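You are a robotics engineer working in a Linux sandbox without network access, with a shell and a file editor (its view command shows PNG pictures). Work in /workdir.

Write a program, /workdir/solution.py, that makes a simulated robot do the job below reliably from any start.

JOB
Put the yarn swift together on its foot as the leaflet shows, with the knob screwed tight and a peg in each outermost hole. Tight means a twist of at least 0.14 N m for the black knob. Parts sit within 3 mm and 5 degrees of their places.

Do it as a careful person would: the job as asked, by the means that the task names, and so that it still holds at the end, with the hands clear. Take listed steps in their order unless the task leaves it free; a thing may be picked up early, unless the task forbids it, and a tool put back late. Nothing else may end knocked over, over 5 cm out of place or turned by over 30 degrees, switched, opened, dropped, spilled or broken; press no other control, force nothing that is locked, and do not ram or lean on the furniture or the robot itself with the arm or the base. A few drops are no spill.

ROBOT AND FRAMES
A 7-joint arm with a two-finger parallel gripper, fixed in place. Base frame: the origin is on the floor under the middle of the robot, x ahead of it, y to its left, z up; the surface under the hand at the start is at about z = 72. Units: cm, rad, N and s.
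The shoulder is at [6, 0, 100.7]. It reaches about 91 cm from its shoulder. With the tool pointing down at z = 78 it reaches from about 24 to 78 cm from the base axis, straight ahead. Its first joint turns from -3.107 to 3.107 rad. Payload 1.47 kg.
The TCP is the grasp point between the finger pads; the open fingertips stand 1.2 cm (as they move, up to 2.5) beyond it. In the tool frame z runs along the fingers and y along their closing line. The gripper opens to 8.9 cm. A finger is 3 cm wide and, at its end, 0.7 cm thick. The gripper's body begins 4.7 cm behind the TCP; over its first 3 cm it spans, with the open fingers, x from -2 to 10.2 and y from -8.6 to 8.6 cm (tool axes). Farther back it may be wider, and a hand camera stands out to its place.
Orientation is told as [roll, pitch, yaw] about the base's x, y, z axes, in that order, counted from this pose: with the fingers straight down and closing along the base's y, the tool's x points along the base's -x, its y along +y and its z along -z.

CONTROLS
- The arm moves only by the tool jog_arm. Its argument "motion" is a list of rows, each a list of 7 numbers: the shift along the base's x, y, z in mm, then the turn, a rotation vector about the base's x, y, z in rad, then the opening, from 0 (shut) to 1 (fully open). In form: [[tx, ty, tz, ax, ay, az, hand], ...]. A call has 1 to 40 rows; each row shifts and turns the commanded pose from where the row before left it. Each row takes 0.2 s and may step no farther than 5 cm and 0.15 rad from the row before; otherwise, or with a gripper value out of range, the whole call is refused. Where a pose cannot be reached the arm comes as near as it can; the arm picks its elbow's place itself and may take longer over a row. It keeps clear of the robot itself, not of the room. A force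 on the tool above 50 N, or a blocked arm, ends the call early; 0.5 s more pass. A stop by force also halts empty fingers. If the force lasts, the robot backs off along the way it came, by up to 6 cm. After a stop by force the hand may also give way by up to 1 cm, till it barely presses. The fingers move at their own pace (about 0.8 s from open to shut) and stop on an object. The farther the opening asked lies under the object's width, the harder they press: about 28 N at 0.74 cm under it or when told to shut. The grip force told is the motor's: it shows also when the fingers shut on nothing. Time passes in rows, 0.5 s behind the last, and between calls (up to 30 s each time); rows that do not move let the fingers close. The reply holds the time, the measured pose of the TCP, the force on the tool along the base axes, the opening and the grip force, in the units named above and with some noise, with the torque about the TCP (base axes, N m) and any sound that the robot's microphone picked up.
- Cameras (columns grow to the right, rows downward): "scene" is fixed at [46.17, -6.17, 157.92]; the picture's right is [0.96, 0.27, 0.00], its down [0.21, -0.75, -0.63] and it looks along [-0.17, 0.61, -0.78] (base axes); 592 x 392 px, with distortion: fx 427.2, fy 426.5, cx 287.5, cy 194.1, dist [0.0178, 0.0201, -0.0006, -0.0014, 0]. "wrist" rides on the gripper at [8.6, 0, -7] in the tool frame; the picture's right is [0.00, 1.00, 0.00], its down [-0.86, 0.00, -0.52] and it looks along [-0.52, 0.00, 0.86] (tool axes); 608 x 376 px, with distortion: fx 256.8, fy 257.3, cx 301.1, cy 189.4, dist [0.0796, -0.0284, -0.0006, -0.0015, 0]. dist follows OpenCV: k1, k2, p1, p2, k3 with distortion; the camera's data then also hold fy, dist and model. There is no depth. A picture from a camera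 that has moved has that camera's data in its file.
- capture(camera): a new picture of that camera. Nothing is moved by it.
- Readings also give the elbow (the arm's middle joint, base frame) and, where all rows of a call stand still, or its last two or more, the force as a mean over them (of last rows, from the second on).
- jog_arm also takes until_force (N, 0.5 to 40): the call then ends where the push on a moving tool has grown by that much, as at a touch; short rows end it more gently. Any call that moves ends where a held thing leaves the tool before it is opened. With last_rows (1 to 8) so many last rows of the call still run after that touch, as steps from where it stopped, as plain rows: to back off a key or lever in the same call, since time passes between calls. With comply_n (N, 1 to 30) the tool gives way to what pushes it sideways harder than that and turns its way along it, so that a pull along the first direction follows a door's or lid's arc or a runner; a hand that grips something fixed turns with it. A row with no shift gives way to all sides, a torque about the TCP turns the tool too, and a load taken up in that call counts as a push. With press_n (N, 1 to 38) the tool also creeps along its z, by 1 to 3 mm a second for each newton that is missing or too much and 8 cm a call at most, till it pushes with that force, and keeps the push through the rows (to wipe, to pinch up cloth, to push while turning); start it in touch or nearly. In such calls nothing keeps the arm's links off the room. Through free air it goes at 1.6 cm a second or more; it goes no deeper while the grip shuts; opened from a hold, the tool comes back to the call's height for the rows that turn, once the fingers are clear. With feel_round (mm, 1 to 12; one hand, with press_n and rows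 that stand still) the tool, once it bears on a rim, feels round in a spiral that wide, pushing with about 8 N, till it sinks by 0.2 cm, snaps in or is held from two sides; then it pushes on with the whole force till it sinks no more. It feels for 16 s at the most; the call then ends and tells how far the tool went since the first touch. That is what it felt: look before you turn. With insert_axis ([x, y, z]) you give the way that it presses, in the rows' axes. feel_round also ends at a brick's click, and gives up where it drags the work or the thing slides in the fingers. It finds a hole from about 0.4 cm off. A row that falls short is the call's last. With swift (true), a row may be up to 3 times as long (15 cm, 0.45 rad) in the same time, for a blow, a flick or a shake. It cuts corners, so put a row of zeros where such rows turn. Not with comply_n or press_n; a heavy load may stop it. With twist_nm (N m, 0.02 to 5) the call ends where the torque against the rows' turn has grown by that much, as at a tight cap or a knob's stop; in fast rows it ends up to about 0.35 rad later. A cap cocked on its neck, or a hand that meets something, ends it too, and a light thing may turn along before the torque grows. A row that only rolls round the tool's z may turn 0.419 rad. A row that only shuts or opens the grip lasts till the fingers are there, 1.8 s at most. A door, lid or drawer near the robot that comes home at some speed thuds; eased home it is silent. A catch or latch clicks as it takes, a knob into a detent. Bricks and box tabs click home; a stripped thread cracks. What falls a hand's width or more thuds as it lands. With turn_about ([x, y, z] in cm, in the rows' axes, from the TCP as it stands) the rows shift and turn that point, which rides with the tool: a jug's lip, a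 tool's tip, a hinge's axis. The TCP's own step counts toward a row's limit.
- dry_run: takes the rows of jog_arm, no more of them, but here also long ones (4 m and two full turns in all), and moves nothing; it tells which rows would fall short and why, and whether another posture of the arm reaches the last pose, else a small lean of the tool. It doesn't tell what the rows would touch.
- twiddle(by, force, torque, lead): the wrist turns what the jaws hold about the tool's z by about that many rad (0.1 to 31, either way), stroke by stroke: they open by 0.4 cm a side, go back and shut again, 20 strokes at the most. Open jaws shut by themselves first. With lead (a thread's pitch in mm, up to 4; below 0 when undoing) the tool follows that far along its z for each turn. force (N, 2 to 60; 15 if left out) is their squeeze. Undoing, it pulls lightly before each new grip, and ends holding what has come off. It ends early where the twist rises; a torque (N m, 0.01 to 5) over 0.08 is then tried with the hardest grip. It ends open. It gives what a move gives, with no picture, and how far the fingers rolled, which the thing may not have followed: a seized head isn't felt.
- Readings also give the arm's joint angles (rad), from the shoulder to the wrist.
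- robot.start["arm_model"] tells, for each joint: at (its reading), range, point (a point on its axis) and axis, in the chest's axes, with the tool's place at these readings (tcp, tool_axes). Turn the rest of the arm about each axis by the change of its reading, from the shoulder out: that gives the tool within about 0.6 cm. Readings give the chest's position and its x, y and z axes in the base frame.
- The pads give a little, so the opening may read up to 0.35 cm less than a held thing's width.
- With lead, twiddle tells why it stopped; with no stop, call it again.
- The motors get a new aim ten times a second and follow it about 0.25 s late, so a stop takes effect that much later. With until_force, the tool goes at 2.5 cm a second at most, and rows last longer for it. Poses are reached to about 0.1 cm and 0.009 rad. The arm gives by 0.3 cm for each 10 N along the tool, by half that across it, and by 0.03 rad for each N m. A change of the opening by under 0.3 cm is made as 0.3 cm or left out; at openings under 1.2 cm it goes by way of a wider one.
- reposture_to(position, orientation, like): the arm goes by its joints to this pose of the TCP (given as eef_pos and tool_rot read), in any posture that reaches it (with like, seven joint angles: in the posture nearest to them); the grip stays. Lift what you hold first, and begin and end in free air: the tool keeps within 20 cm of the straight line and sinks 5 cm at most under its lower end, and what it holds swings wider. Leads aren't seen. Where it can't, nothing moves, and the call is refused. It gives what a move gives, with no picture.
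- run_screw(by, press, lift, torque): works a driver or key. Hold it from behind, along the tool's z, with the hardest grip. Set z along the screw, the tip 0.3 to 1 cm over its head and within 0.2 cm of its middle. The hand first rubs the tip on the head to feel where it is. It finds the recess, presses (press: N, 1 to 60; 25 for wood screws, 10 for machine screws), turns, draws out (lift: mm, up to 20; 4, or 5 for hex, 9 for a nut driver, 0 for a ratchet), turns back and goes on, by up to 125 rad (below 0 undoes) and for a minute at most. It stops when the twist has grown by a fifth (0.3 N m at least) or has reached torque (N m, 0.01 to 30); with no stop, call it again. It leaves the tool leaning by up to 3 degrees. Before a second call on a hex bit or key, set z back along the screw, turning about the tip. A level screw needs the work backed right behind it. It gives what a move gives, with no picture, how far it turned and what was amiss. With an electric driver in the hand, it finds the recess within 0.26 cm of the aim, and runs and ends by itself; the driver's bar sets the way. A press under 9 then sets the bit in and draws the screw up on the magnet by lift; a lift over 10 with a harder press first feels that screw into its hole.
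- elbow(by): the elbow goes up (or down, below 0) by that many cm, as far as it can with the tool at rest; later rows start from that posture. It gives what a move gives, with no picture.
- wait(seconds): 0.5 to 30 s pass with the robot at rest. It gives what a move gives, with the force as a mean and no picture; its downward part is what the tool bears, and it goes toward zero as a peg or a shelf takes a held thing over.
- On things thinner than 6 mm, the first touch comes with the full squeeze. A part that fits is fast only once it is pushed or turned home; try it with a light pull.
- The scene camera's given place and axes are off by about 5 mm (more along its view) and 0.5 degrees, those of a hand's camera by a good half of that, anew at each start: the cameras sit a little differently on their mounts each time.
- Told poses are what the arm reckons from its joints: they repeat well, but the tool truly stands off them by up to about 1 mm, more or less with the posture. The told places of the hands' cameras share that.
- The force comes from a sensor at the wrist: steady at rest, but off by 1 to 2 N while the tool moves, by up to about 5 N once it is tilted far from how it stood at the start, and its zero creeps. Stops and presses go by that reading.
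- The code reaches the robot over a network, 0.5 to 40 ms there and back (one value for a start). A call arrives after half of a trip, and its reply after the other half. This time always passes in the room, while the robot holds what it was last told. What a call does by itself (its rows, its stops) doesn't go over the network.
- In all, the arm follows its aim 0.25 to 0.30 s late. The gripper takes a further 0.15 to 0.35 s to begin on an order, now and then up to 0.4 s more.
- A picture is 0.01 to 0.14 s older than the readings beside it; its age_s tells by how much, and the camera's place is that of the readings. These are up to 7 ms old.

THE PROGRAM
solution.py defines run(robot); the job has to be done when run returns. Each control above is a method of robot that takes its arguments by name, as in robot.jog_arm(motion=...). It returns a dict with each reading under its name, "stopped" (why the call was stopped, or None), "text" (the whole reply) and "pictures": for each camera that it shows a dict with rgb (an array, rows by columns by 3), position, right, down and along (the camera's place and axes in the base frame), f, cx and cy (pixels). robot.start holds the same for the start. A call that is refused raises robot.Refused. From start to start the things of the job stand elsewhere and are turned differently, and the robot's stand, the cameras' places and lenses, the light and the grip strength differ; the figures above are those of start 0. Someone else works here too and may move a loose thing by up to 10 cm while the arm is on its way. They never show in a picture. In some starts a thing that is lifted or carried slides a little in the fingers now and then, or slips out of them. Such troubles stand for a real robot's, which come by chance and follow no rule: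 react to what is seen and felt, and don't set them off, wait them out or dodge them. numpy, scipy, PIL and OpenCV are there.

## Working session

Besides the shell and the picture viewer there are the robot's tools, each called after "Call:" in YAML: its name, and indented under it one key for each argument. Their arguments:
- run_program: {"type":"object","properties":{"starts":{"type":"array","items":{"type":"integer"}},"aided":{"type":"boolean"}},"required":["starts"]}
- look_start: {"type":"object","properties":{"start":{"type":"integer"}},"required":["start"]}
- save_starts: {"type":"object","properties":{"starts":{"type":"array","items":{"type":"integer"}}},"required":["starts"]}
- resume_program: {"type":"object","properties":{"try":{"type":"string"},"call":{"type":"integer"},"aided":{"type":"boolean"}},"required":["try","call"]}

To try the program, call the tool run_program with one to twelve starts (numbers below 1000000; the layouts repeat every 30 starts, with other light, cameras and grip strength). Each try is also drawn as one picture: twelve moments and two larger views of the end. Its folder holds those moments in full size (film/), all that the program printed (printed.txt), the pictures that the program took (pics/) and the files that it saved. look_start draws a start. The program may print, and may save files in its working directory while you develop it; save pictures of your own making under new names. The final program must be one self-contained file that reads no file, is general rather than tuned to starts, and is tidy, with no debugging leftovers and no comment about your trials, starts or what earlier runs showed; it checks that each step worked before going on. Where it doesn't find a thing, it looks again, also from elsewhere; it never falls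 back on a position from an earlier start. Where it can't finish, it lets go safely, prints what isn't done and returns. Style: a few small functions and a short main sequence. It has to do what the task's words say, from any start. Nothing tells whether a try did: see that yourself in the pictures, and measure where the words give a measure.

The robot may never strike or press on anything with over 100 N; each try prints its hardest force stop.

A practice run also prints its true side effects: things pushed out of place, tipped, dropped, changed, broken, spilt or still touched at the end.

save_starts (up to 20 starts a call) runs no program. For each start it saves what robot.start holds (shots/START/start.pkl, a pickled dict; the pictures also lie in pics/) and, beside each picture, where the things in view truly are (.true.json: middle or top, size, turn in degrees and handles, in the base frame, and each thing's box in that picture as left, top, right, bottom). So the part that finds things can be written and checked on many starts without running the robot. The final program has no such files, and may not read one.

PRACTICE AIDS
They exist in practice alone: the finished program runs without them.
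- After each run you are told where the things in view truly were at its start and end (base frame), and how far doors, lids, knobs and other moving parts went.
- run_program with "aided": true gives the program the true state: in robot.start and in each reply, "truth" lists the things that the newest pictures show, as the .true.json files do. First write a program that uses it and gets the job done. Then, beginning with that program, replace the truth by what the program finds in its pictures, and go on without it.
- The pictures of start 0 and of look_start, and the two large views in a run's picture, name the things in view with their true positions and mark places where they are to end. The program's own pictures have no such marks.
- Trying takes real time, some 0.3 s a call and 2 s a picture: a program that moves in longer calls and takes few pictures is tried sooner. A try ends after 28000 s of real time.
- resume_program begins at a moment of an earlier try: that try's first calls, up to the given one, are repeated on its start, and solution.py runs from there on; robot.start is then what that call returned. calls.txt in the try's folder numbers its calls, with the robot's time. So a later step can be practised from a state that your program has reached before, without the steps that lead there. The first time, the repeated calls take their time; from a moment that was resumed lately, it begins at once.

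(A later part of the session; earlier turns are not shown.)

```bash
cd /workdir && cat src/a_head.py src/b_*.py
```

```text
"""Put the yarn swift together: washer, dark arm, pale arm, knob, then four pegs.

The wrist camera is calibrated on the holes of the swift's arms. Every part is
found in its pictures, measured again in the fingers, set in place and checked.
Lengths are in cm, angles in rad.
"""
from contextlib import suppress
from copy import copy
from dataclasses import dataclass, field, replace
from functools import cache, cached_property, partial
from itertools import permutations, product, takewhile
from operator import itemgetter

import cv2
import numpy as np
from scipy.ndimage import gaussian_filter1d, maximum_filter
from scipy.optimize import least_squares, minimize
from scipy.spatial.transform import Rotation

UP = np.array([0.0, 0.0, 1.0])
TABLE = 72.0

# The kit. Heights of seats are those of a part's underside.
ARM_HALF, ARM_WIDTH, ARM_HEIGHT, NOTCH = 18.5, 2.6, 1.8, 0.9
KIT = {"washer": 1, "dark": 1, "pale": 1, "knob": 1, "peg": 4}
ARMS = ("dark", "pale")
HOLES = np.array([-16.2, -12.7, -9.2, 0.0, 9.2, 12.7, 16.2])
PEG_LENGTH, TENON, PEG_HEAD = 10.0, 1.5, 9.3
CROSS_TOP = TABLE + 7.5
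SEAT = {"washer": TABLE + 5.2, "dark": TABLE + 5.7, "pale": TABLE + 5.7,
        "knob": TABLE + 7.6, "peg": CROSS_TOP - TENON}
KNOB_ON_THREAD = TABLE + 8.33
TIGHT = 0.25  # N m, well over the 0.14 asked for
BOARD = 0.4  # thickness of the board that bears the pegs' block
PEG_IN_BLOCK = TABLE + 0.5
WIDTH = {"washer": 3.4, "dark": ARM_WIDTH, "pale": ARM_WIDTH, "knob": 3.1, "peg": 1.7}
HOVER = {"washer": 5.0, "dark": 4.2, "pale": 4.2, "knob": 2.6, "peg": 4.0}  # above the seat, for the last look
LEAFLET_HALF, LEAFLET_HEIGHT, LEAFLET_LEAN, LEAFLET_DEPTH = 21.0, 26.5, 15.3, 19.3

# The robot.
SHOULDER = np.array([6.0, 0.0, 100.7])
FULL_OPENING = 8.88
LONGEST_STRETCH = 63.3
LOOKOUT = TABLE + 34.0  # height of the TCP for looking over the table
BODY_CORNER = (10.2, 0.0, -4.7)  # of the gripper, on the camera's side, in the tool frame
DOWNWARD = np.diag([-1.0, 1.0, -1.0])
FINGER = [(0.7, 0.0, 1.9), (1.2, 1.9, 4.2), (2.0, 4.2, 5.6), (4.2, 5.6, 7.2)]  # thickness, from, to behind the tip


class Trouble(Exception):
    """A step did not go as planned, and may be tried again."""


class Stuck(Exception):
    """The job cannot be finished."""


# ------------------------------------------------------------------ geometry

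def heading(angle):
    return np.array([np.cos(angle), np.sin(angle), 0.0])


def bearing(vector):
    return np.arctan2(vector[1], vector[0])


def wrapped(angle, period=2 * np.pi):
    return (angle + period / 2) % period - period / 2


def turn(vector):
    return Rotation.from_rotvec(vector).as_matrix()


def at_height(point, z):
    return np.array([point[0], point[1], z])


def apart(a, b):
    """Distance as seen from above."""
    return np.linalg.norm(a[..., :2] - b[..., :2], axis=-1)


@dataclass
class Pose:
    """A place and its axes. Parts have their origin in the middle of the underside."""
    at: np.ndarray
    axes: np.ndarray = field(default_factory=lambda: np.eye(3))

    def place(self, points):
        return self.at + np.asarray(points, float) @ self.axes.T

    def local(self, points):
        return (points - self.at) @ self.axes

    def __matmul__(self, other):
        return Pose(self.place(other.at), self.axes @ other.axes)

    def inverse(self):
        return Pose(-self.at @ self.axes, self.axes.T)

    def nudged(self, step):
        """Shifted and turned by six numbers along its own axes."""
        return self @ Pose(np.array(step[:3], float), turn(step[3:6]))

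    def raised(self, height):
        return Pose(self.at + height * UP, self.axes)

    @property
    def angle(self):
        return bearing(self.axes[:, 0])

    @property
    def is_fallen(self):
        return self.axes[2, 2] < 0.5


def flat(point, angle=0.0):
    return Pose(np.array(point, float), turn(angle * UP))


def turned(*profile):
    """Surface points of a convex turned piece, from (radius, height) pairs."""
    angles = np.linspace(0, 2 * np.pi, 48, endpoint=False)
    return np.array([[r * np.cos(a), r * np.sin(a), h] for r, h in profile for a in angles])


BAR = np.array([[x, side * y, z] for x in np.linspace(-ARM_HALF, ARM_HALF, 38) for side in (-1, 1)
                for y, z in ((1.2, 0.0), (1.3, 0.1), (1.3, 1.7), (1.2, 1.8))])
SHAPE = {
    "dark": [BAR], "pale": [BAR], "cross": [BAR, BAR[:, [1, 0, 2]]],
    "foot": [turned((6.0, 0.2), (6.22, 0.9), (6.1, 1.4))],
    "washer": [turned((1.7, 0.0), (1.7, 0.5))],
    "knob": [turned((1.53, 0.33), (1.53, 1.6), (1.3, 1.95))],
    "peg": [turned((0.22, 0.0), (0.43, 0.28), (0.43, TENON)), turned((0.885, TENON), (0.895, 1.8), (0.685, 2.3)),
            turned((0.685, 2.0), (0.645, 8.6)),
            turned((0.6, 8.5), (0.79, 8.9), (0.8, PEG_HEAD), (0.77, 9.6), (0.63, 9.85), (0.35, PEG_LENGTH))],
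}


def hole_points(kind):
    """Middles of the holes on the upper side of an arm or of the whole cross."""
    if kind not in ARMS + ("cross",):
        return np.zeros((0, 3))
    if kind == "cross":
        points = hole_points("pale")[HOLES != 0]
        return np.vstack([points, points[:, [1, 0, 2]]])
    points = np.c_[HOLES, 0 * HOLES, np.full(len(HOLES), ARM_HEIGHT)]
    points[HOLES == 0, 2] -= NOTCH if kind == "dark" else 0
    return points


def fingertip(width):
    """How far the fingertips stand beyond the TCP at an opening."""
    return np.sqrt(5.5 ** 2 - (width / 2 - 0.9) ** 2) - 3.0


def finger_boxes(width):
    """The fingers as boxes in the tool frame, each a list of (low, high) for x, y and z."""
    tip = fingertip(width)
    return [[(-1.5, 1.5), (side * width / 2, side * (width / 2 + thick)), (tip - to, tip - start)]
            for side in (-1, 1) for thick, start, to in FINGER]


def leaflet_corners(leaflet):
    """The leaflet's pose lies on the middle of its lower edge, with x pointing behind it."""
    return leaflet.place([[depth, side * (LEAFLET_HALF + 0.5), z] for side in (-1, 1)
                          for depth, z in ((0, 0), (LEAFLET_LEAN, LEAFLET_HEIGHT), (LEAFLET_DEPTH, 0))])


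# ------------------------------------------------------------------ pictures

def ramp(values, low, high):
    return np.clip((values - low) / (high - low), 0, 1)


class View:
    """One picture with its camera. Colours are logarithms, counted from the table's blue."""

    def __init__(self, picture, mount=np.zeros(6)):
        left, _, right = np.linalg.svd(np.c_[picture["right"], picture["down"], picture["along"]])
        self.told = Pose(np.array(picture["position"], float), left @ right)
        self.camera = self.told.nudged(mount)
        self.focal = np.array([picture["f"], picture.get("fy", picture["f"])])
        self.middle = np.array([picture["cx"], picture["cy"]]) - 0.5
        self.lens = np.array(picture.get("dist", np.zeros(5)), float)
        self.rgb = cv2.GaussianBlur(np.asarray(picture["rgb"], np.float32), (0, 0), 0.6)
        self.seen = np.ones(self.rgb.shape[:2], np.float32)

    @cached_property
    def colour(self):
        red, green, blue = np.moveaxis(np.log(self.rgb + 8), 2, 0)
        warm, lit = red - blue, self.rgb[..., 1] > 45
        table = lit & (warm < np.percentile(warm[lit], 3) + 0.12)
        shades = {"red": red - green, "yellow": green - blue, "warm": warm, "light": green, "wood": red}
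        return {name: shade - np.median(shade[table]) for name, shade in shades.items()}

    def shade(self, name):
        """A colour channel, or how much each pixel looks like a material (0 to 1)."""
        c = self.colour
        if name not in c:
            neutral = ramp(c["warm"], 0.08, 0.16) * ramp(c["warm"], 0.6, 0.45)
            c[name] = {
                "table": lambda: ramp(c["warm"], 0.2, 0.1),
                "white": lambda: neutral * ramp(c["light"], 0.05, 0.3),
                "black": lambda: neutral * ramp(c["light"], -0.1, -0.4),
                "orange": lambda: ramp(c["red"], 0.42, 0.54),
                "gold": lambda: ramp(c["yellow"] - c["red"], 0.35, 0.6),
                "timber": lambda: ramp(c["warm"], 0.3, 0.55),
                "dull": lambda: -c["light"] - 2 * np.minimum(abs(c["warm"] - 0.33), 0.35),
            }[name]()
        return c[name]

    def project(self, points, camera=None):
        inside = (camera or self.camera).local(points)
        xy = inside[..., :2] / np.maximum(inside[..., 2:], 0.1)
        x, y = xy[..., :1], xy[..., 1:]
        k1, k2, p1, p2, k3 = self.lens
        r2 = np.minimum(x * x + y * y, 2.6)
        bent = xy * (1 + r2 * (k1 + r2 * (k2 + r2 * k3)) + 2 * np.clip(p1 * y + p2 * x, -0.1, 0.1))
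        return (bent + r2 * [p2, p1]) * self.focal + self.middle

    def read(self, image, pixels):
        pixels = np.asarray(pixels, np.float32)
        flat_pixels = pixels.reshape(-1, pixels.shape[-2], 2)
        values = cv2.remap(image, flat_pixels[..., 0], flat_pixels[..., 1], cv2.INTER_LINEAR)
        return values.reshape(pixels.shape[:-1] + image.shape[2:])

    def sample(self, names, points):
        """The named shades at these points of the room (0 where hidden), then whether they are seen."""
        pixels = self.project(points)
        seen = self.read(self.seen, pixels)
        return [self.read(self.shade(name), pixels) * seen for name in names] + [seen]

    def hide(self, corners):
        """Leave out what a convex body covers."""
        pairs = np.array(list(permutations(corners, 2)))
        points = np.vstack([pairs[:, 0] * t + pairs[:, 1] * (1 - t) for t in np.linspace(0.5, 1, 8)])
        points = points[self.camera.local(points)[:, 2] > 1.5]
        if len(points) > 2:
            hull = cv2.convexHull(self.project(points).astype(np.int32))
            cv2.fillConvexPoly(self.seen, hull, 0)
            cv2.polylines(self.seen, [hull], True, 0, 5)

    def whole(self):
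        """The same view with nothing left out."""
        view = copy(self)
        view.seen = np.ones_like(self.seen)
        return view


def floor_grid(middle, half, step, z):
    ticks = np.arange(-half, half + step / 2, step)
    x, y = np.meshgrid(ticks + middle[0], ticks + middle[1])
    return np.dstack([x, y, np.full_like(x, z)])


def ring_mean(image, inner, outer, step):
    reach = int(outer / step)
    radius = step * np.hypot(*np.mgrid[-reach:reach + 1, -reach:reach + 1])
    kernel = ((radius >= inner) & (radius <= outer)).astype(np.float32)
    return cv2.filter2D(image, -1, kernel / kernel.sum())


def peaks(score, grid, least, spacing):
    """(score, point) of the local maxima, best first, no two of them closer than spacing."""
    found = []
    rows, columns = np.nonzero((score > least) & (score == maximum_filter(score, 5)))
    for row, column in sorted(zip(rows, columns), key=lambda index: -score[index])[:400]:
        if all(apart(grid[row, column], point) > spacing for _, point in found):
            found.append((score[row, column], grid[row, column]))
    return found


def falling(profiles):
    """How much each profile falls from one sample to the next."""
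    return -gaussian_filter1d(profiles, 3, axis=1, order=1, mode="nearest")


def steepest(slopes, ticks):
    """The tick at which each row of slopes is greatest."""
    near = abs(np.arange(len(ticks)) - slopes.argmax(1)[:, None]) <= 8
    weight = np.clip(slopes - 0.6 * slopes.max(1, keepdims=True), 0, None) * near + 1e-12
    return (weight * ticks).sum(1) / weight.sum(1)


# ------------------------------------------------------------------ measuring

FINE = 0.2
# The shade that falls at a part's outline, and by how much per pixel at least.
OUTLINE_SHADE = {"washer": ("yellow", 0.06), "knob": ("dull", 0.06), "peg": ("red", 0.025),
                 **dict.fromkeys(("foot", "cross") + ARMS, ("warm", 0.07))}


def outline(view, kind, pose):
    """Points of a part, in its own frame, that form its outline, with the normals there."""
    hulls, points, normals = [], [np.zeros((0, 3))], [np.zeros((0, 2))]
    for piece in SHAPE[kind]:
        seen_from = view.camera.local(pose.place(piece))
        piece = piece[np.hypot(*seen_from[:, :2].T) < 1.6 * seen_from[:, 2]]
        if len(piece) > 2:
            pixels = view.project(pose.place(piece)).astype(np.float32)
            order = cv2.convexHull(pixels, returnPoints=False)[:, 0]
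            hulls.append((piece[order], pixels[order]))
    for corners, pixels in hulls:
        side = np.roll(pixels, -1, 0) - pixels
        length = np.linalg.norm(side, axis=1) + 1e-6
        ends = np.cumsum(length)
        marks = np.linspace(0, ends[-1], int(np.clip(ends[-1] / 2, 12, 200)), endpoint=False)
        k = np.searchsorted(ends, marks, "right")
        share = 1 - ((ends[k] - marks) / length[k])[:, None]
        free = [all(cv2.pointPolygonTest(other, tuple(pixel), True) < -0.5
                    for _, other in hulls if other is not pixels) for pixel in pixels[k] + share * side[k]]
        points.append((corners[k] + share * (np.roll(corners, -1, 0)[k] - corners[k]))[free])
        normals.append((side[k, ::-1] * [1, -1] / length[k, None])[free])
    return np.vstack(points), np.vstack(normals)


def outline_marks(view, kind, pose, reach):
    """Edges sought within reach of a part's outline. From afar they are told by the part's shade, then by any contrast.

    Rows hold the point, the normal, the pixel (nan where none is found) and whether the shade is right there.
    """
    points, normals = outline(view, kind, pose)
    if not len(points):
        return np.zeros((0, 8))
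    pixels = view.project(pose.place(points))
    span = max(3.0, reach * view.focal[0] / np.linalg.norm(pose.at - view.camera.at))
    ticks = np.arange(-span, span, 0.25)
    lines = pixels[:, None] + ticks[:, None] * normals[:, None]
    name, least = OUTLINE_SHADE[kind]
    slopes = 4 * falling(view.read(view.shade(name), lines)) / least
    right_shade = slopes.max(1) > 1
    if reach < FINE:
        slopes = np.linalg.norm(falling(view.read(view.rgb, lines)), axis=2) * np.exp(-(ticks / span) ** 2)
    offsets = np.where(slopes.max(1) > 1, steepest(slopes, ticks), np.nan)
    inside = np.all((pixels > span) & (pixels < np.array(view.seen.shape[::-1]) - span - 1), axis=1)
    marks = np.c_[points, normals, pixels + offsets[:, None] * normals, right_shade]
    return marks[inside & (view.read(view.seen, pixels) > 0.5)]


def centre_hole(view, point, axes):
    """The exact middle of the hole near a point, in the plane of axes; nan if it is not round."""
    rim = np.array([heading(a) for a in np.linspace(0, 2 * np.pi, 32, endpoint=False)])
    ticks = np.linspace(0.3, 0.75, 24)
    design = np.c_[rim[:, :2], np.ones(len(rim))]
    for _ in range(8):
        colours = view.read(view.rgb, view.project(point + (rim @ axes.T)[:, None] * ticks[:, None]))
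        unlike_wood = np.linalg.norm(colours - colours[:, -2:].mean(1, keepdims=True), axis=-1)
        contrast = unlike_wood[:, :10].max(1) + 1e-6
        inside = ramp(np.maximum.accumulate(unlike_wood[:, ::-1], axis=1) / contrast[:, None], 0.3, 0.7)
        radii = ticks[0] + np.ptp(ticks) * inside.mean(1)
        weights = clear = np.minimum(contrast / (0.2 * colours[:, -1].mean() + 1), 1)
        for _ in range(3):
            circle = np.linalg.lstsq(design * weights[:, None], radii * weights, rcond=None)[0]
            weights = clear / np.hypot(1, (design @ circle - radii) / 0.03)
        point = point + axes[:, :2] @ circle[:2]
    return point if weights.mean() > 0.45 and 0.38 < circle[2] < 0.56 else np.full(3, np.nan)


def hole_scores(view, grid, step):
    """How much each point of a grid looks like a dark hole in wood, and how light the wood is."""
    wood, timber, seen = view.sample(["wood", "timber"], grid)
    around = ring_mean(wood, 0.65, 1.0, step)
    uneven = np.sqrt(np.abs(ring_mean(wood * wood, 0.65, 1.0, step) - around ** 2))
    score = around - ring_mean(wood, 0, 0.3, step) - uneven
    fits = (ring_mean(timber, 0.65, 1.0, step) > 0.4) & (ring_mean(seen, 0, 1.0, step) > 0.98)
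    return score * fits, around


def hole_marks(view, kind, pose, reach=0.0):
    """The holes of an arm, in the form of outline_marks. With reach, the darkest spot that near is taken."""
    marks = []
    for hole in hole_points(kind):
        near, sight = pose.place(hole), view.camera.at - pose.place(hole)
        if (sight @ pose.axes[:, 2] < 0.55 * np.linalg.norm(sight) or np.linalg.norm(sight) > 52
                or view.sample([], pose.place(hole + floor_grid((0, 0), 0.6, 0.6, 0)))[0].min() < 1):
            continue
        if reach:
            grid = pose.place(hole + floor_grid((0, 0), reach + 1.0, 0.1, 0.0))
            near = grid[10:-10, 10:-10].reshape(-1, 3)[hole_scores(view, grid, 0.1)[0][10:-10, 10:-10].argmax()]
        pixel = view.project(centre_hole(view, near, pose.axes))
        marks += [[*hole, *normal, *pixel, True] for normal in ((1, 0), (0, 1), (-1, 0), (0, -1))]
    return np.reshape(marks, (-1, 8))


def misfit(view, pose, marks, camera=None):
    """How many pixels each mark lies inside the part's outline."""
    return ((view.project(pose.place(marks[:, :3]), camera) - marks[:, 5:7]) * marks[:, 3:5]).sum(1)


def measure(kind, pose, views, slack, reach=0.8):
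    """Fit a part to its edges and holes. slack gives how far each of its six freedoms may be off.

    Returns the pose and the share of the sought marks that agree with it.
    """
    scale, guess = np.r_[slack, 0.7], np.zeros(7)
    pivot = flat(PEG_HEAD * UP * (kind == "peg"))

    def moved(x):
        return (pose @ pivot).nudged(x * scale) @ pivot.inverse()

    for search in (reach, reach, max(reach / 2, FINE), 0.15, 0.12):
        near = moved(guess)
        marks = [np.vstack([outline_marks(view, kind, near, search)] + [hole_marks(view, kind, near, search * (search > FINE))] * 4)
                 for view in views]

        def errors(x):
            return np.concatenate([misfit(view, moved(x), m) + x[6] * scale[6] for view, m in zip(views, marks)])

        soft = 0.4 + 6 * (search - 0.12)
        guess = least_squares(lambda x: np.r_[0.7 * soft * np.arctan(np.nan_to_num(errors(x)) / soft), x], guess).x
    agreeing = (abs(errors(guess)) < 1.0) * np.vstack(marks)[:, 7]
    return moved(guess), agreeing.sum() / max(len(agreeing), 20)


def sag_between(before, after, arm):
    """How far the outermost hole of an arm has sunk from one picture to the next."""
    x, y = np.meshgrid(np.arange(3, ARM_HALF + 0.1, 0.07), np.arange(-1.4, 1.41, 0.07))
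    top = np.dstack([x, y, np.full_like(x, ARM_HEIGHT)])
    was = np.dstack(before.sample(["wood", "warm"], arm.place(top)))

    def mismatch(motion):
        sag, swing, shift = motion
        moved = arm.nudged([shift, 0, 0, 0, sag / HOLES[-1], swing / HOLES[-1]])
        now = np.dstack(after.sample(["wood", "warm"], moved.place(top)))
        seen = was[..., 2:] * now[..., 2:] > 0.99
        change = (now - was)[..., :2] * seen
        detail = cv2.GaussianBlur(change, (0, 0), 1) - cv2.GaussianBlur(change, (0, 0), 4)
        return np.sqrt(np.log1p((detail / 0.05) ** 2).sum() / max(seen.sum(), 1)) + 3 * shift ** 2

    return minimize(mismatch, np.zeros(3), method="Powell", bounds=[(-0.3, 1), (-0.4, 0.4), (-0.15, 0.15)],
                    options={"xtol": 0.01, "ftol": 1e-3}).x[0]


def calibrate(views, arms):
    """The camera's error on its mount, from the arms' holes seen from several sides; and the misfit."""
    slide = np.array([1, 1, 0, 0, 0, 1.0])
    guess = np.zeros(6 + 6 * len(arms))

    def placed(x):
        return {kind: pose.nudged(step * slide) for (kind, pose), step in zip(arms.items(), x[6:].reshape(-1, 6))}

    for reach in (1.4, 0.4):
        marks = [(view, kind, hole_marks(view, kind, pose, reach))
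                 for view in views for kind, pose in placed(guess).items()]

        def errors(x):
            poses = placed(x)
            found = np.concatenate([misfit(v, poses[k], m, v.told.nudged(x[:6])) for v, k, m in marks])
            return found[np.isfinite(found)]

        guess = least_squares(lambda x: np.r_[errors(x), 0.3 * x[:3], 15 * x[3:6], 0.01 * x[6:]],
                              guess, loss="soft_l1", f_scale=0.3).x
        for view in views:
            view.camera = view.told.nudged(guess[:6])
    left = abs(errors(guess))
    return guess[:6], np.percentile(left, 85) if len(left) > 120 else np.inf
```

```bash
cd /workdir && cat src/c_find.py src/d_plan.py
```

```text
# ------------------------------------------------------------------ finding

def find_foot(view):
    """The orange disc on the blue table, or None."""
    step = 0.5
    grid = floor_grid((10, 0), 85, step, TABLE + 1.2)
    warm, table, _ = view.sample(["warm", "table"], grid)
    warm = np.minimum(warm, 1.0)
    score = ring_mean(warm, 0, 5.5, step) - ring_mean(warm, 7, 9, step)
    found = peaks(score * (ring_mean(table, 7, 11, step) > 0.25), grid, 0.5, 10)
    return flat(at_height(found[0][1], TABLE)) if found else None


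def find_leaflet(views, foot):
    """The leaflet's lower edge: a white border of known length that faces the foot. Or None."""
    step, best, found = 0.4, 0.4, None
    across, deep = np.meshgrid(np.arange(-45, 45, step), np.arange(7, 40, step))
    points = np.dstack([deep, across, 0 * deep])
    for angle in bearing(foot.at - SHOULDER) + np.radians(np.arange(-60, 61, 1.5)):
        frame = flat(foot.at, angle)
        white, seen = np.sum([v.sample(["white"], frame.place(points)) for v in views], axis=0)
        white = cv2.blur(white / np.maximum(seen, 1), (int(2 * LEAFLET_HALF / step), 2))
        score = white[3:] - white[:-3]
        if score.max() > best:
            best = score.max()
            found = flat(frame.place(points[1:-2].reshape(-1, 3)[score.argmax()]), angle)
    return found


def has_tone(kind, wood):
    return (wood > 0.42) == (kind == "pale")


def find_arm(kind, views, foot):
    """The arm, by the pattern of its holes: a list of one pose or none."""
    grid = floor_grid(foot.at, 55, 0.12, TABLE + ARM_HEIGHT)
    bar = np.array([[x, y, ARM_HEIGHT] for x in np.arange(-18, 18.1, 1.0) for y in (-0.8, 0.8)])
    guesses = []
    for view in views:
        score, wood = hole_scores(view, grid, 0.12)
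        holes = np.array([point for _, point in peaks(score * has_tone(kind, wood), grid, 0.2, 1.5)[:40]])
        for first, second in permutations(holes, 2):
            for inner, outer in ((4, 5), (5, 6), (4, 6)):
                if abs(apart(first, second) - HOLES[outer] + HOLES[inner]) < 0.4:
                    angle = bearing(second - first)
                    pose = flat(at_height(first - HOLES[inner] * heading(angle), TABLE), angle)
                    hits = np.sum(apart(pose.place(hole_points(kind))[:, None], holes).min(1) < 0.6)
                    timber, seen = np.sum([v.sample(["timber"], pose.place(bar)) for v in views], axis=0)
                    guesses.append((hits + 12 * timber.sum() / max(seen.sum(), 1), pose))
    score, pose = max(guesses, key=lambda guess: guess[0], default=(0, None))
    return [pose] if score > 11.5 else []


def find_strips(kind, views, foot):
    """A fallen peg, or an arm on its side, shows as a strip of its colour. Each is given as a level pose along it."""
    step, angles = 0.4, np.radians(np.arange(0, 180, 2.0))
    name, half, width, top = ("orange", PEG_LENGTH / 2, 1.4, 0.9) if kind == "peg" else ("timber", ARM_HALF, ARM_HEIGHT, ARM_WIDTH)
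    grid = floor_grid(foot.at, 55, step, TABLE + top)
    samples = [view.sample([name, "wood"], grid) for view in views]
    strip = sum(shade * (kind == "peg" or has_tone(kind, wood)) for shade, wood, _ in samples)
    strip *= (apart(grid, foot.at) > 6.3) / np.maximum(sum(seen for *_, seen in samples), 1)
    scores = []
    for angle in angles:
        along, across, _ = abs(flat(0 * UP, angle).local(floor_grid((0, 0), half + 3.5, step, 0)).transpose(2, 0, 1))
        core = (along < half) & (across < width / 2)
        rim = (along < half + 3) & (across < 4) & ((along > half) | (across > 2))
        scores.append(cv2.filter2D(strip, -1, core / core.sum() - rim / rim.sum()))
    places = np.dstack([grid[..., :2], angles[np.argmax(scores, axis=0)]])
    return [flat([x, y, TABLE], angle) for _, (x, y, angle) in peaks(np.max(scores, axis=0), places, 0.25, 4)[:KIT[kind]]]


def find_cross(views, foot):
    """The direction of the dark arm on the spindle: a list of one angle or none."""
    angles = np.radians(np.arange(0, 180, 1.0))
    bar = np.array([[x, y, CROSS_TOP - TABLE] for x in np.r_[-18:-6.5, 7:18.5] for y in (-0.9, 0.9)])
    points = np.array([flat(foot.at, angle).place(bar) for angle in angles])
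    timber, wood, seen = np.sum([view.sample(["timber", "wood"], points) for view in views], axis=(0, 3))
    score = (timber - np.maximum(wood - 0.3 * seen, 0)) / np.maximum(seen, 1)
    score = gaussian_filter1d(score, 1.5, mode="wrap")
    return [angles[score.argmax()]] if score.max() > 0.6 else []


def find_discs(kind, views, foot):
    """Places where the washer or the knob seems to lie, the likeliest first."""
    step, name, z = 0.25, {"washer": "gold", "knob": "black"}[kind], {"washer": 1.0, "knob": 1.3}[kind]
    grid = floor_grid(foot.at, 50, step, TABLE + z)
    scores = []
    for view in views:
        shade, table, _ = view.sample([name, "table"], grid)
        score = ring_mean(shade, 0, 1.4, step) - ring_mean(shade, 2.4, 3.2, step)
        scores.append(score * (ring_mean(table, 0, 8, step) > 0.15))
    score = 0.7 * np.max(scores, axis=0) + 0.3 * np.mean(scores, axis=0)
    return [flat(at_height(point, TABLE + 0.4)) for _, point in peaks(score, grid, 0.3, 3)]


def find_standing_pegs(views, foot):
    """Pegs in their block: places whose whole upright line looks orange from every side."""
    heights = PEG_IN_BLOCK + np.linspace(2.3, 9.7, 7)
    grid = floor_grid(foot.at, 36, 0.2, PEG_IN_BLOCK)
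    orange, seen = np.sum([view.sample(["orange"], grid + (z - PEG_IN_BLOCK) * UP)
                           for view in views for z in heights], axis=0)
    score = cv2.GaussianBlur(orange / np.maximum(seen, 2 * len(heights)), (0, 0), 1.5)
    return [flat(point) for _, point in peaks(score * (apart(grid, foot.at) > 8), grid, 0.6, 2.8)]




# ------------------------------------------------------------------ room and reach

def tool(at, facing, lean=0.0, roll=0.0):
    """A pose of the TCP. The camera is on the side that it faces; lean tips the fingers that way."""
    return Pose(np.array(at, float), Rotation.from_euler("xyz", [roll, lean, facing + np.pi]).as_matrix() @ DOWNWARD)


def tool_angles(pose):
    """(facing, lean, roll), with facing counted so that the wrist never turns through its stop."""
    roll, lean, yaw = Rotation.from_matrix(pose.axes @ DOWNWARD).as_euler("xyz")
    outward = bearing(pose.at - SHOULDER)
    return np.array([outward + wrapped(yaw + np.pi - outward), lean, roll])


def wrist_twist(pose):
    return abs(tool_angles(pose)[0] - bearing(pose.at - SHOULDER))


def stretch(pose):
    """The distance that upper arm and forearm have to span."""
    along = pose.axes[:, 2]
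    wrist = pose.at - 24.7 * along - SHOULDER
    return np.hypot(wrist @ along, np.linalg.norm(np.cross(wrist, along)) - 7.6)


def within_reach(pose):
    """The pose, drawn toward the shoulder as far as need be."""
    while stretch(pose) > LONGEST_STRETCH:
        pose = Pose(pose.at - 0.3 * heading(bearing(pose.at - SHOULDER)), pose.axes)
    return pose


def between(start, end, step):
    """Poses on the straight way from start to end, a row's step apart."""
    first, last = tool_angles(start), tool_angles(end)
    count = int(max(np.linalg.norm(end.at - start.at) / step, np.linalg.norm(last - first) / 0.12)) + 1
    return [tool(start.at + t * (end.at - start.at), *(first + t * (last - first)))
            for t in np.arange(1, count + 1) / count]


# For collisions, a body is a set of upright cylinders: rows of x, y, z, radius and half height.
BULK = {
    "foot": [(0, 0, top / 2, radius, top / 2) for radius, top in ((6.3, 1.5), (5, 1.9), (3.2, 3), (2.1, 5.2), (0.5, 8.7))],
    "washer": [(0, 0, 0.25, 1.7, 0.25)],
    "knob": [(0, 0, 1.0, 1.55, 1.0)],
    "peg": [(0, 0, z, 0.88, 0.88) for z in np.linspace(0.88, 9.12, 6)],
    "block": [(0, 0, 0.5, 2.0, 1.0)],
    **dict.fromkeys(ARMS, [(x, 0, 0.9, 1.4, 0.9) for x in np.linspace(-17.3, 17.3, 29)]),
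}


@cache
def hand_bulk(opening):
    """The fingers, their knuckles, the gripper's body with the camera, and the wrist, in the tool frame."""
    rows = []
    for thick, start, end in FINGER:
        radius = min(thick / 2, 0.75)
        for x, out, back in product(np.linspace(radius - 1.5, 1.5 - radius, 4), {radius, thick - radius},
                                    (start + radius, end - radius)):
            rows += [(x, side * (opening / 2 + out), fingertip(opening) - back, radius, radius) for side in (-1, 1)]
    rows += [(0, y, z, 1.0, 1.0) for y, z in product((-5.7, 5.7), (-4.0, -5.7))]
    rows += [(x, y, -5.7, 1.0, 1.0) for x, y in product(np.linspace(-1, 9.2, 7), np.linspace(-4, 4, 6))]
    rows += [(x, y, -10.2, 2.5, 2.5) for x, y in product(np.linspace(-2, 8.2, 4), np.linspace(-4.2, 4.2, 4))]
    return np.array(rows + [(0, 0, z, 6.5, 6.5) for z in (-17, -25)])


@dataclass(eq=False)
class Part:
    kind: str
    pose: Pose

    def bulk(self, frame=Pose(np.zeros(3))):
        rows = np.array(BULK[self.kind], float)
        return np.c_[(frame @ self.pose).place(rows[:, :3]), rows[:, 3:]]


@dataclass
class Bench:
    """What is known of the table. Fitted parts turn with the cross and are given in its frame."""
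    foot: Pose
    cross: Pose = None
    leaflet: Pose = None
    loose: list = field(default_factory=list)
    fitted: list = field(default_factory=list)
    sockets: list = field(default_factory=list)  # the holes of the pegs' block
    views: list = field(default_factory=list)

    def obstacles(self, but=None):
        """The bulk of all things. Arms that bear pegs get a wide berth, for at a touch they toss them out."""
        standing = [Part("foot", self.foot)] + [Part("block", flat(socket)) for socket in self.sockets] + self.loose
        berth = np.array([0, 0, 0, 1.0, 1.0]) * bool(of_kind(self.fitted, "peg"))
        return np.vstack([part.bulk() for part in standing if part is not but]
                         + [part.bulk(self.cross) + berth * (part.kind in ARMS) for part in self.fitted])

    def covers(self, part):
        """Whether something is in the way of lifting a part straight up."""
        obstacles = self.obstacles(but=part)
        overhead = obstacles[obstacles[:, 2] - obstacles[:, 4] > TABLE + 3]
        return gaps(part.bulk(), overhead)[0].min(initial=1.0) < 0

    def hand_gaps(self, pose, opening, obstacles):
        """As gaps, for the hand at a pose; the last column is the sloping leaflet."""
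        rows = hand_bulk(opening)
        body = np.c_[pose.place(rows[:, :3]), rows[:, 3:]]
        beside, above = gaps(body, obstacles)
        depth, side, height = self.leaflet.local(body[:, :3]).T
        slope = np.minimum((depth + body[:, 3] + 0.5) / LEAFLET_LEAN, 1.0) * LEAFLET_HEIGHT
        return np.c_[beside, abs(side) - body[:, 3] - LEAFLET_HALF - 1.5], np.c_[above, height - body[:, 3] / 2 - slope]


def of_kind(parts, *kinds):
    return [part for part in parts if part.kind in kinds]


def upright(parts):
    """The pegs among the parts that have not fallen."""
    return [peg for peg in of_kind(parts, "peg") if not peg.pose.is_fallen]


def gaps(body, obstacles):
    """How far each cylinder of a body stays beside, and above, each obstacle."""
    beside = apart(body[:, None], obstacles) - body[:, 3:4] - obstacles[:, 3]
    return beside, body[:, 2:3] - body[:, 4:5] - obstacles[:, 2] - obstacles[:, 4]


def lift_needed(beside, above):
    return np.max(1.2 - above[beside < 1.5], initial=0.0)


# ------------------------------------------------------------------ choosing grips

# Where the pads take a part (from its origin; an arm from its very middle), how far behind the fingertips that lies, and the opening before.
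HOLD = {"washer": ((0, 0, 0.25), 0.28, 4.8), "knob": ((0, 0, 1.2), 0.55, 4.6), "peg": ((0, 0, PEG_HEAD), 1.7, 2.8),
        "dark": ((-2.0, 0, 0), 0.65, 4.2), "pale": ((-3.2, 0, 0), 0.65, 4.2)}
SPINS = np.radians(np.arange(0, 360, 10))


def rating(bench, pose, opening, obstacles, headroom=12.0):
    """How good a pose of the hand is: free of things, well within reach, upright and easy on the wrist. Below 0 it is unfit."""
    lean, reserve = tool_angles(pose)[1], LONGEST_STRETCH - max(stretch(pose), stretch(pose.raised(headroom)))
    if reserve < -1 or wrist_twist(pose) > 2.3 or not -0.82 < lean < 1.25 or pose.place(BODY_CORNER)[2] < TABLE + 2.8:
        return -9.0
    room = np.maximum(*bench.hand_gaps(pose, opening, obstacles)).min()
    return min(room, 0.3 + reserve, 1.2) * max(1 - 0.7 * abs(lean), 0.3) * (1 - 0.08 * wrist_twist(pose))


def best_way(bench, opening, obstacles, *choices):
    """A way is a row of poses, and rates as its worst one. The best way of the first choice that has a fit one."""
    for ways in choices:
        scores = [min(rating(bench, pose, opening, obstacles) for pose in way) for way in ways]
        if max(scores, default=0) > 0:
            return ways[np.argmax(scores)]
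    raise Trouble("there is no room for the hand")


def grip_at(part, facing, lean, along=0.0):
    """The pose of the TCP that takes a part, shifted along its axis if need be, with the fingertips clear of the table."""
    point, inset, _ = HOLD[part.kind]
    frame = flat(part.pose.place(ARM_HEIGHT / 2 * UP), facing) if part.kind in ARMS else part.pose
    axes = tool(part.pose.at, facing, lean).axes
    tips = frame.place(point + along * UP) + inset * axes[:, 2]
    tips[2] = max(tips[2], TABLE + (0.12 if part.kind == "washer" else 0.22) + 1.5 * abs(np.sin(lean)))
    return Pose(tips - fingertip(WIDTH[part.kind]) * axes[:, 2], axes)


def in_fingers(grip, part):
    """The part in the frame of a tool that has shut on it, which centres and squares it."""
    seen = grip.inverse() @ part.pose
    pitch = np.arctan2(-seen.axes[0, 2], -seen.axes[2, 2])
    return Part(part.kind, Pose(seen.at * [1, 0, 1], turn([0, pitch, 0]) @ DOWNWARD))


def best_seat(bench, load, seats):
    """Of a part's equal seats, the one that suits the hand best, with its rating.

    A peg must be aimed most exactly along its arm, and the camera tells most exactly what lies across its view.
    """
    obstacles = bench.obstacles()
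    hovering = [(bench.cross @ seat @ load.pose.inverse()).raised(HOVER[load.kind]) for seat in seats]
    headroom, along_arm = (3.0, 0.6) if load.kind == "peg" else (12.0, 0.0)
    scores = [rating(bench, pose, HOLD[load.kind][2], obstacles, headroom) * (1 - along_arm * abs(np.cos(seat.angle - bearing(seat.at))))
              for pose, seat in zip(hovering, seats)]
    return max(scores), seats[np.argmax(scores)]


def slants(peg):
    """Facings and leans at which the fingers slant toward a fallen peg's tenon: part of the turn that stands it up."""
    to_head = bearing(peg.pose.axes[:, 2])
    return [(to_head, -0.4), (to_head + np.pi, 0.8)]


def grips_on(part):
    """The ways of taking a part, as grip_at wants them, in lists of falling preference."""
    leans = (0.0, 0.1, 0.2) if part.kind == "washer" else np.arange(0, 0.65, 0.1)
    if part.kind == "peg" and part.pose.is_fallen:
        facings, to_shoulder = bearing(part.pose.axes[:, 2]) + np.array([0, np.pi]), TENON + 0.2 - PEG_HEAD
        return [slants(part), product(facings, leans, (0.0, to_shoulder)), product(facings, [0.0], (0.9, to_shoulder - 0.9))]
    return [product(part.pose.angle + np.array([0, np.pi]) if part.kind in ARMS else SPINS, leans)]


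def best_grip(bench, part, seats=None):
    """The rating and the pose of the best grip on a part. If seats are given, it has to suit one of them as well."""
    obstacles = bench.obstacles(but=part)
    for ways in [] if part.pose.is_fallen and bench.covers(part) else grips_on(part):
        grips = [(grip_at(part, *way), way[1]) for way in ways]
        rated = sorted(((rating(bench, grip, HOLD[part.kind][2], obstacles), grip, lean) for grip, lean in grips), key=itemgetter(0))
        choices = {lean: (score, grip) for score, grip, lean in rated if score > 0.05}.values()
        if seats:
            choices = [(score * best_seat(bench, in_fingers(grip, part), seats)[0], grip) for score, grip in choices]
        best = max(choices, key=itemgetter(0), default=(0.0, None))
        if best[0] > 0.03:
            return best
    return -9.0, None
```

```bash
cd /workdir && cat src/e_hand.py src/f_survey.py
```

```text
# ------------------------------------------------------------------ the hand

class Hand:
    """Moves, grips and takes pictures. What it holds, its load, is given in the tool frame."""

    def __init__(self, robot):
        self.robot, self.reading = robot, robot.start
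        self.opening, self.mount = FULL_OPENING, np.zeros(6)
        self.load = self.as_gripped = self.taken_from = None

    @property
    def pose(self):
        roll, lean, yaw = self.reading["tool_rot"]
        return tool(self.reading["eef_pos"], yaw - np.pi, lean, roll)

    @property
    def width(self):
        return self.reading["gripper_width"]

    @property
    def held(self):
        return self.pose @ self.load.pose

    def order(self, control, **arguments):
        try:
            self.reading = getattr(self.robot, control)(**arguments)
        except self.robot.Refused as refusal:
            raise Trouble(f"{control} was refused: {refusal}") from None

    def follow(self, corners, step, **options):
        """Go straight from corner to corner. Returns whether something stopped the hand."""
        poses = [self.pose]
        for corner in corners:
            poses += between(poses[-1], corner, step) + [corner]
        rows = [[*10 * (b.at - a.at), *Rotation.from_matrix(b.axes @ a.axes.T).as_rotvec(), self.opening / FULL_OPENING]
                for a, b in zip(poses, poses[1:] + poses[-1:])]
        for first in range(0, len(rows), 40):
            self.order("jog_arm", motion=np.array(rows[first:first + 40]).tolist(), **options)
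            if self.load and self.width < WIDTH[self.load.kind] - 0.7:
                self.load = None
                raise Trouble("a part slipped out of the fingers")
            if self.reading["stopped"]:
                return True
        return False

    def move(self, *corners, step=3.5):
        if self.follow(corners, step) or np.linalg.norm(self.pose.at - corners[-1].at) > 1.0:
            raise Trouble("the hand did not get where it should")

    def swing_over(self, point):
        """Go by the joints to high above a point of the table, with the wrist in the middle of its range."""
        outward = float(bearing(point - SHOULDER))
        above = within_reach(tool(at_height(point, LOOKOUT), outward))
        self.order("reposture_to", position=above.at.tolist(), orientation=[0.0, 0.0, outward - np.pi],
                   like=[outward, 0.3, 0.0, 1.4, 0.0, 1.1, 0.0])

    def bring(self, goal):
        """Put the load exactly at a pose. The joints stick and overshoot, so correct by part of the error, in little hops."""
        self.move(goal.raised(0.3) @ self.load.pose.inverse(), step=1.5)
        for _ in range(8):
            nearer = Pose(self.pose.at + (goal.at - self.held.at) * [0.4, 0.4, 0.9], self.pose.axes)
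            self.move(nearer.raised(0.3), nearer, step=0.2)
            if apart(goal.at, self.held.at) < 0.03:
                break

    def lower(self, goal, force=4.0, step=0.16):
        """Go down to a pose of the TCP, or until something is touched. Returns whether it was."""
        return self.follow([goal, goal], step, until_force=force)

    def feel_round(self, width_mm):
        """Ease the load over an edge of the spindle."""
        self.order("jog_arm", motion=[[0.0] * 7] * 3, press_n=4.0, feel_round=width_mm, insert_axis=[0, 0, -1])

    def is_held(self):
        """Whether the load resists a small push to either side."""
        rest = self.pose
        held = all(self.follow([rest.nudged([0, side, 0, 0, 0, 0])] * 2, 0.1, until_force=2.5) for side in (0.4, -0.4))
        self.move(rest)
        return held

    def open_to(self, opening):
        self.opening, self.load = opening, None
        self.order("jog_arm", motion=[[0.0] * 6 + [opening / FULL_OPENING]] * 3)

    def look(self):
        view = View(self.robot.capture(camera="wrist")["pictures"]["wrist"], self.mount)
        for box in finger_boxes(self.width):
            view.hide(self.pose.place(list(product(*box))))
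        return view

    def look_past_peg(self):
        view = self.look()
        view.hide(self.held.place(list(product((-1.0, 1.0), (-1.0, 1.0), (0.0, PEG_LENGTH)))))
        return view


def travel(hand, bench, goal):
    """Go to a pose over all that is in the way, and no higher. An arm is first drawn away from the leaflet."""
    corners, obstacles = [hand.pose, goal], bench.obstacles()
    if hand.load and hand.load.kind in ARMS:
        behind = bench.leaflet.axes[:, 0]
        corners.insert(1, Pose(hand.pose.at - max((hand.held.at - bench.foot.at) @ behind, 0) * behind, hand.pose.axes))
    level = [Pose(at_height(corner.at, max(hand.pose.at[2], goal.at[2])), corner.axes) for corner in corners]
    lift = 0.0
    for pose in [pose for start, end in zip(level, level[1:]) for pose in between(start, end, 1.5)]:
        lift = max(lift, lift_needed(*bench.hand_gaps(pose, max(hand.opening, round(hand.width)), obstacles)))
        if hand.load:
            lift = max(lift, lift_needed(*gaps(hand.load.bulk(pose), obstacles)))
    hand.move(*[within_reach(corner.raised(lift)) for corner in level], goal)


def look_from(hand, bench, pose):
    """A picture from a pose, or from as near to it as there is room."""
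    pose = within_reach(pose)
    travel(hand, bench, within_reach(pose.raised(lift_needed(*bench.hand_gaps(pose, hand.opening, bench.obstacles())))))
    return hand.look()


# ------------------------------------------------------------------ looking over the table

# How far a part's first guess may be off, in each of its six freedoms.
ON_TABLE = {"washer": [1, 1, 1, 0, 0, 0], "knob": [1, 1, 0, 0, 0, 0], "peg": [0.4, 0.4, 0, 0, 0, 0],
            **dict.fromkeys(ARMS, [1, 1, 0, 0, 0, 0.05])}
ON_ITS_SIDE = {"peg": [1, 0.1, 1, 0.03, 0.1, 0], **dict.fromkeys(ARMS, [1, 0, 1, 0, 0.05, 0])}
# How a fallen part lies in the strip that it shows. Its y axis is upright.
IN_STRIP = {"peg": Pose(np.array([-PEG_LENGTH / 2, 0, 0.88]), turn(np.pi / 2 * UP) @ turn([np.pi / 2, 0, 0])),
            **dict.fromkeys(ARMS, Pose(np.array([0, ARM_HEIGHT, ARM_WIDTH]) / 2, turn([np.pi / 2, 0, 0])))}
# Where the parts belong, in the frame of the cross.
PLACES = {kind: [(SEAT[kind] - SEAT["dark"]) * UP + (kind == "peg") * HOLES[-1] * heading(k * np.pi / 2) for k in range(count)]
          for kind, count in KIT.items()}


def seats_at(kind, point):
    """The ways in which a part may be turned in its place."""
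    return [flat(point, angle) for angle in {"dark": (0, np.pi), "pale": (np.pi / 2, -np.pi / 2)}.get(kind, SPINS)]


def overviews(hand, bench, attempt):
    """Pictures of the table from left, middle and right. Later attempts look from other sides and lower, under the cross."""
    outward = (bench.leaflet.angle if bench.leaflet else bearing(bench.foot.at - SHOULDER)) + (0.0, 0.7, -0.7, 0.3)[attempt]
    frame = flat(at_height(bench.foot.at, LOOKOUT), outward)
    hand.opening = FULL_OPENING
    views = []
    for ahead, aside, facing, lean in ((-4, 20, np.pi / 2, 0), (2, 3, 0, 0.12), (-3, -18, -np.pi / 2, 0)):
        pose = within_reach(tool(frame.place([ahead, aside, 0]), outward + facing, lean))
        hand.move(within_reach(Pose(at_height(hand.pose.at, LOOKOUT), hand.pose.axes)), pose)
        views.append(look_from(hand, bench, pose.raised(-11)) if attempt in (1, 2) and bench.cross and aside != 3 else hand.look())
    return views


def measure_loose(kind, guess, views, reach):
    """As measure, for a part at rest. A fallen peg may point either way; the knob may lie on the table or on the board."""
    if guess.is_fallen:
        ways = [guess] + [guess.nudged([0, 0, PEG_LENGTH, 0, np.pi, 0])] * (kind == "peg")
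        return max((measure(kind, way, views, ON_ITS_SIDE[kind], reach) for way in ways), key=lambda fit: fit[1])
    if kind != "knob":
        return measure(kind, guess, views, ON_TABLE[kind], reach)
    low, high = (measure(kind, flat(at_height(guess.at, z)), views, ON_TABLE[kind], reach) for z in (TABLE, TABLE + BOARD))
    table, seen = np.sum([view.sample(["table"], low[0].place(turned((2.3, 0.2)))) for view in views], axis=(0, 2))
    return low if low[1] + table / max(seen, 1) > high[1] + 0.5 else high


def sight(kind, bench):
    """The loose parts of a kind that the last overviews show."""
    views, foot, fitted = bench.views, bench.foot, of_kind(bench.fitted, kind)
    if kind == "peg":
        guesses = [guess for guess in find_standing_pegs(views, foot)
                   if all(apart(guess.at, bench.cross.place(peg.pose.at)) > 1.5 for peg in fitted)]
    else:
        guesses = find_arm(kind, views, foot) if kind in ARMS else find_discs(kind, views, foot)[:3]
    wanted = KIT[kind] - len(fitted)
    fits = [fit for fit in (measure_loose(kind, guess, views, 0.8) for guess in guesses) if fit[1] > 0.4]
    if kind in ARMS or kind == "peg" and len(fits) < wanted:
        fallen = [measure_loose(kind, strip @ IN_STRIP[kind], views, 0.8) for strip in find_strips(kind, views, foot)]
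        fits = sorted(fits + [fit for fit in fallen if fit[1] > 0.65], key=lambda fit: -fit[1])
    return [Part(kind, pose) for pose, _ in fits[:wanted]]


def sight_cross(bench, views):
    """Measure the spindle's place and how the arms on it have turned."""
    foot, share = measure("foot", bench.foot, views, [0.1, 0.1, 0, 0, 0, 0], 0.3)
    cross = flat(at_height((foot if share > 0.3 else bench.foot).at, SEAT["dark"]), bench.cross.angle)
    arms = len(of_kind(bench.fitted, *ARMS))
    if arms:
        cross, share = measure("dark" if arms == 1 else "cross", cross, views, [0.03, 0.03, 0, 0, 0, 0.2])
    if share > 0.4:
        bench.cross = cross


def is_seated(bench, part):
    """Whether the last overviews show a part in its seat. The arms have some play, which shifts the pegs' holes."""
    seat, play = bench.cross @ part.pose, 0.3 if part.kind == "peg" else 0.1
    pose, share = measure(part.kind, seat, bench.views, [play, play, 0.5, 0.02, 0.02, 0.02 * (part.kind in ARMS)])
    return share > 0.45 and apart(pose.at, seat.at) < 3 * play and abs(pose.at[2] - seat.at[2]) < 0.3


def survey(hand, bench, in_work=None):
    """Find the leaflet, the cross and all loose parts, and see which seats of the kind in work are filled.

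    While something is missing, look again from elsewhere.
    """
    for attempt in range(4):
        bench.views = overviews(hand, bench, attempt)
        bench.leaflet = find_leaflet(bench.views, bench.foot) or bench.leaflet
        expected = [Part(in_work, seats_at(in_work, point)[0]) for point in PLACES.get(in_work, [])]
        bench.fitted = [part for part in bench.fitted if part.kind != in_work] + expected
        if of_kind(bench.fitted, *ARMS):
            for angle in find_cross(bench.views, bench.foot):
                bench.cross = flat(bench.cross.at, bench.cross.angle + wrapped(angle - bench.cross.angle, np.pi))
            sight_cross(bench, bench.views)
        bench.fitted = [part for part in bench.fitted if part not in expected or is_seated(bench, part)]
        for view in bench.views:
            view.hide(leaflet_corners(bench.leaflet))
            for arm in of_kind(bench.fitted, *ARMS):
                view.hide((bench.cross @ arm.pose).place(BAR[abs(BAR[:, 0]) == ARM_HALF]))
        bench.loose = [part for kind in KIT if len(of_kind(bench.fitted, kind)) < KIT[kind]
                       for part in sight(kind, bench)]
        if len(upright(bench.loose)) == KIT["peg"]:
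            bench.sockets = [peg.pose.at for peg in upright(bench.loose)]
        missing = [kind for kind in KIT if len(of_kind(bench.loose + bench.fitted, kind)) < KIT[kind]]
        if not missing:
            return
    raise Stuck("not found: " + ", ".join(missing))


def seek_foot(hand):
    """The foot as the scene camera shows it; failing that, swing the arm round and look with both cameras."""
    foot, outward = find_foot(View(hand.robot.start["pictures"]["scene"])), bearing(hand.pose.at - SHOULDER)
    for aside in (0.0, 0.7, -0.7):
        if foot is None:
            hand.swing_over(SHOULDER + 45 * heading(outward + aside))
            foot = find_foot(hand.look()) or find_foot(View(hand.robot.capture(camera="scene")["pictures"]["scene"]))
    if foot is None:
        raise Stuck("not found: foot")
    return foot


def get_bearings(hand):
    """Find the foot and the leaflet, and calibrate the wrist camera."""
    bench = Bench(seek_foot(hand))
    hand.swing_over(bench.foot.at)
    for attempt in range(4):
        views = overviews(hand, bench, attempt)
        bench.foot = measure("foot", find_foot(views[1]) or bench.foot, views, [1, 1, 0, 0, 0, 0], 1.2)[0]
        bench.leaflet = find_leaflet(views, bench.foot)
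        if bench.leaflet is None:
            continue
        for view in views:
            view.hide(leaflet_corners(bench.leaflet))
        arms = {kind: pose for kind in ARMS for pose in find_arm(kind, views, bench.foot)}
        if not arms:
            continue
        nearest = min(arms.values(), key=lambda arm: apart(arm.at, SHOULDER))
        outward = bearing(nearest.at - SHOULDER)
        for facing in outward + np.array([-np.pi / 2, 0, np.pi / 2]):
            views.append(look_from(hand, bench, tool(nearest.at - 6 * heading(outward) + 21 * UP, facing)))
        hand.mount, misfit_px = calibrate(views, arms)
        bench.foot, share = measure("foot", bench.foot, views, [1, 1, 0, 0, 0, 0], 1.0)
        if misfit_px < 0.5 and share > 0.5:
            bench.cross = flat(at_height(bench.foot.at, SEAT["dark"]))
            return bench
    raise Stuck("the foot, the leaflet or the arms are not to be made out")
```

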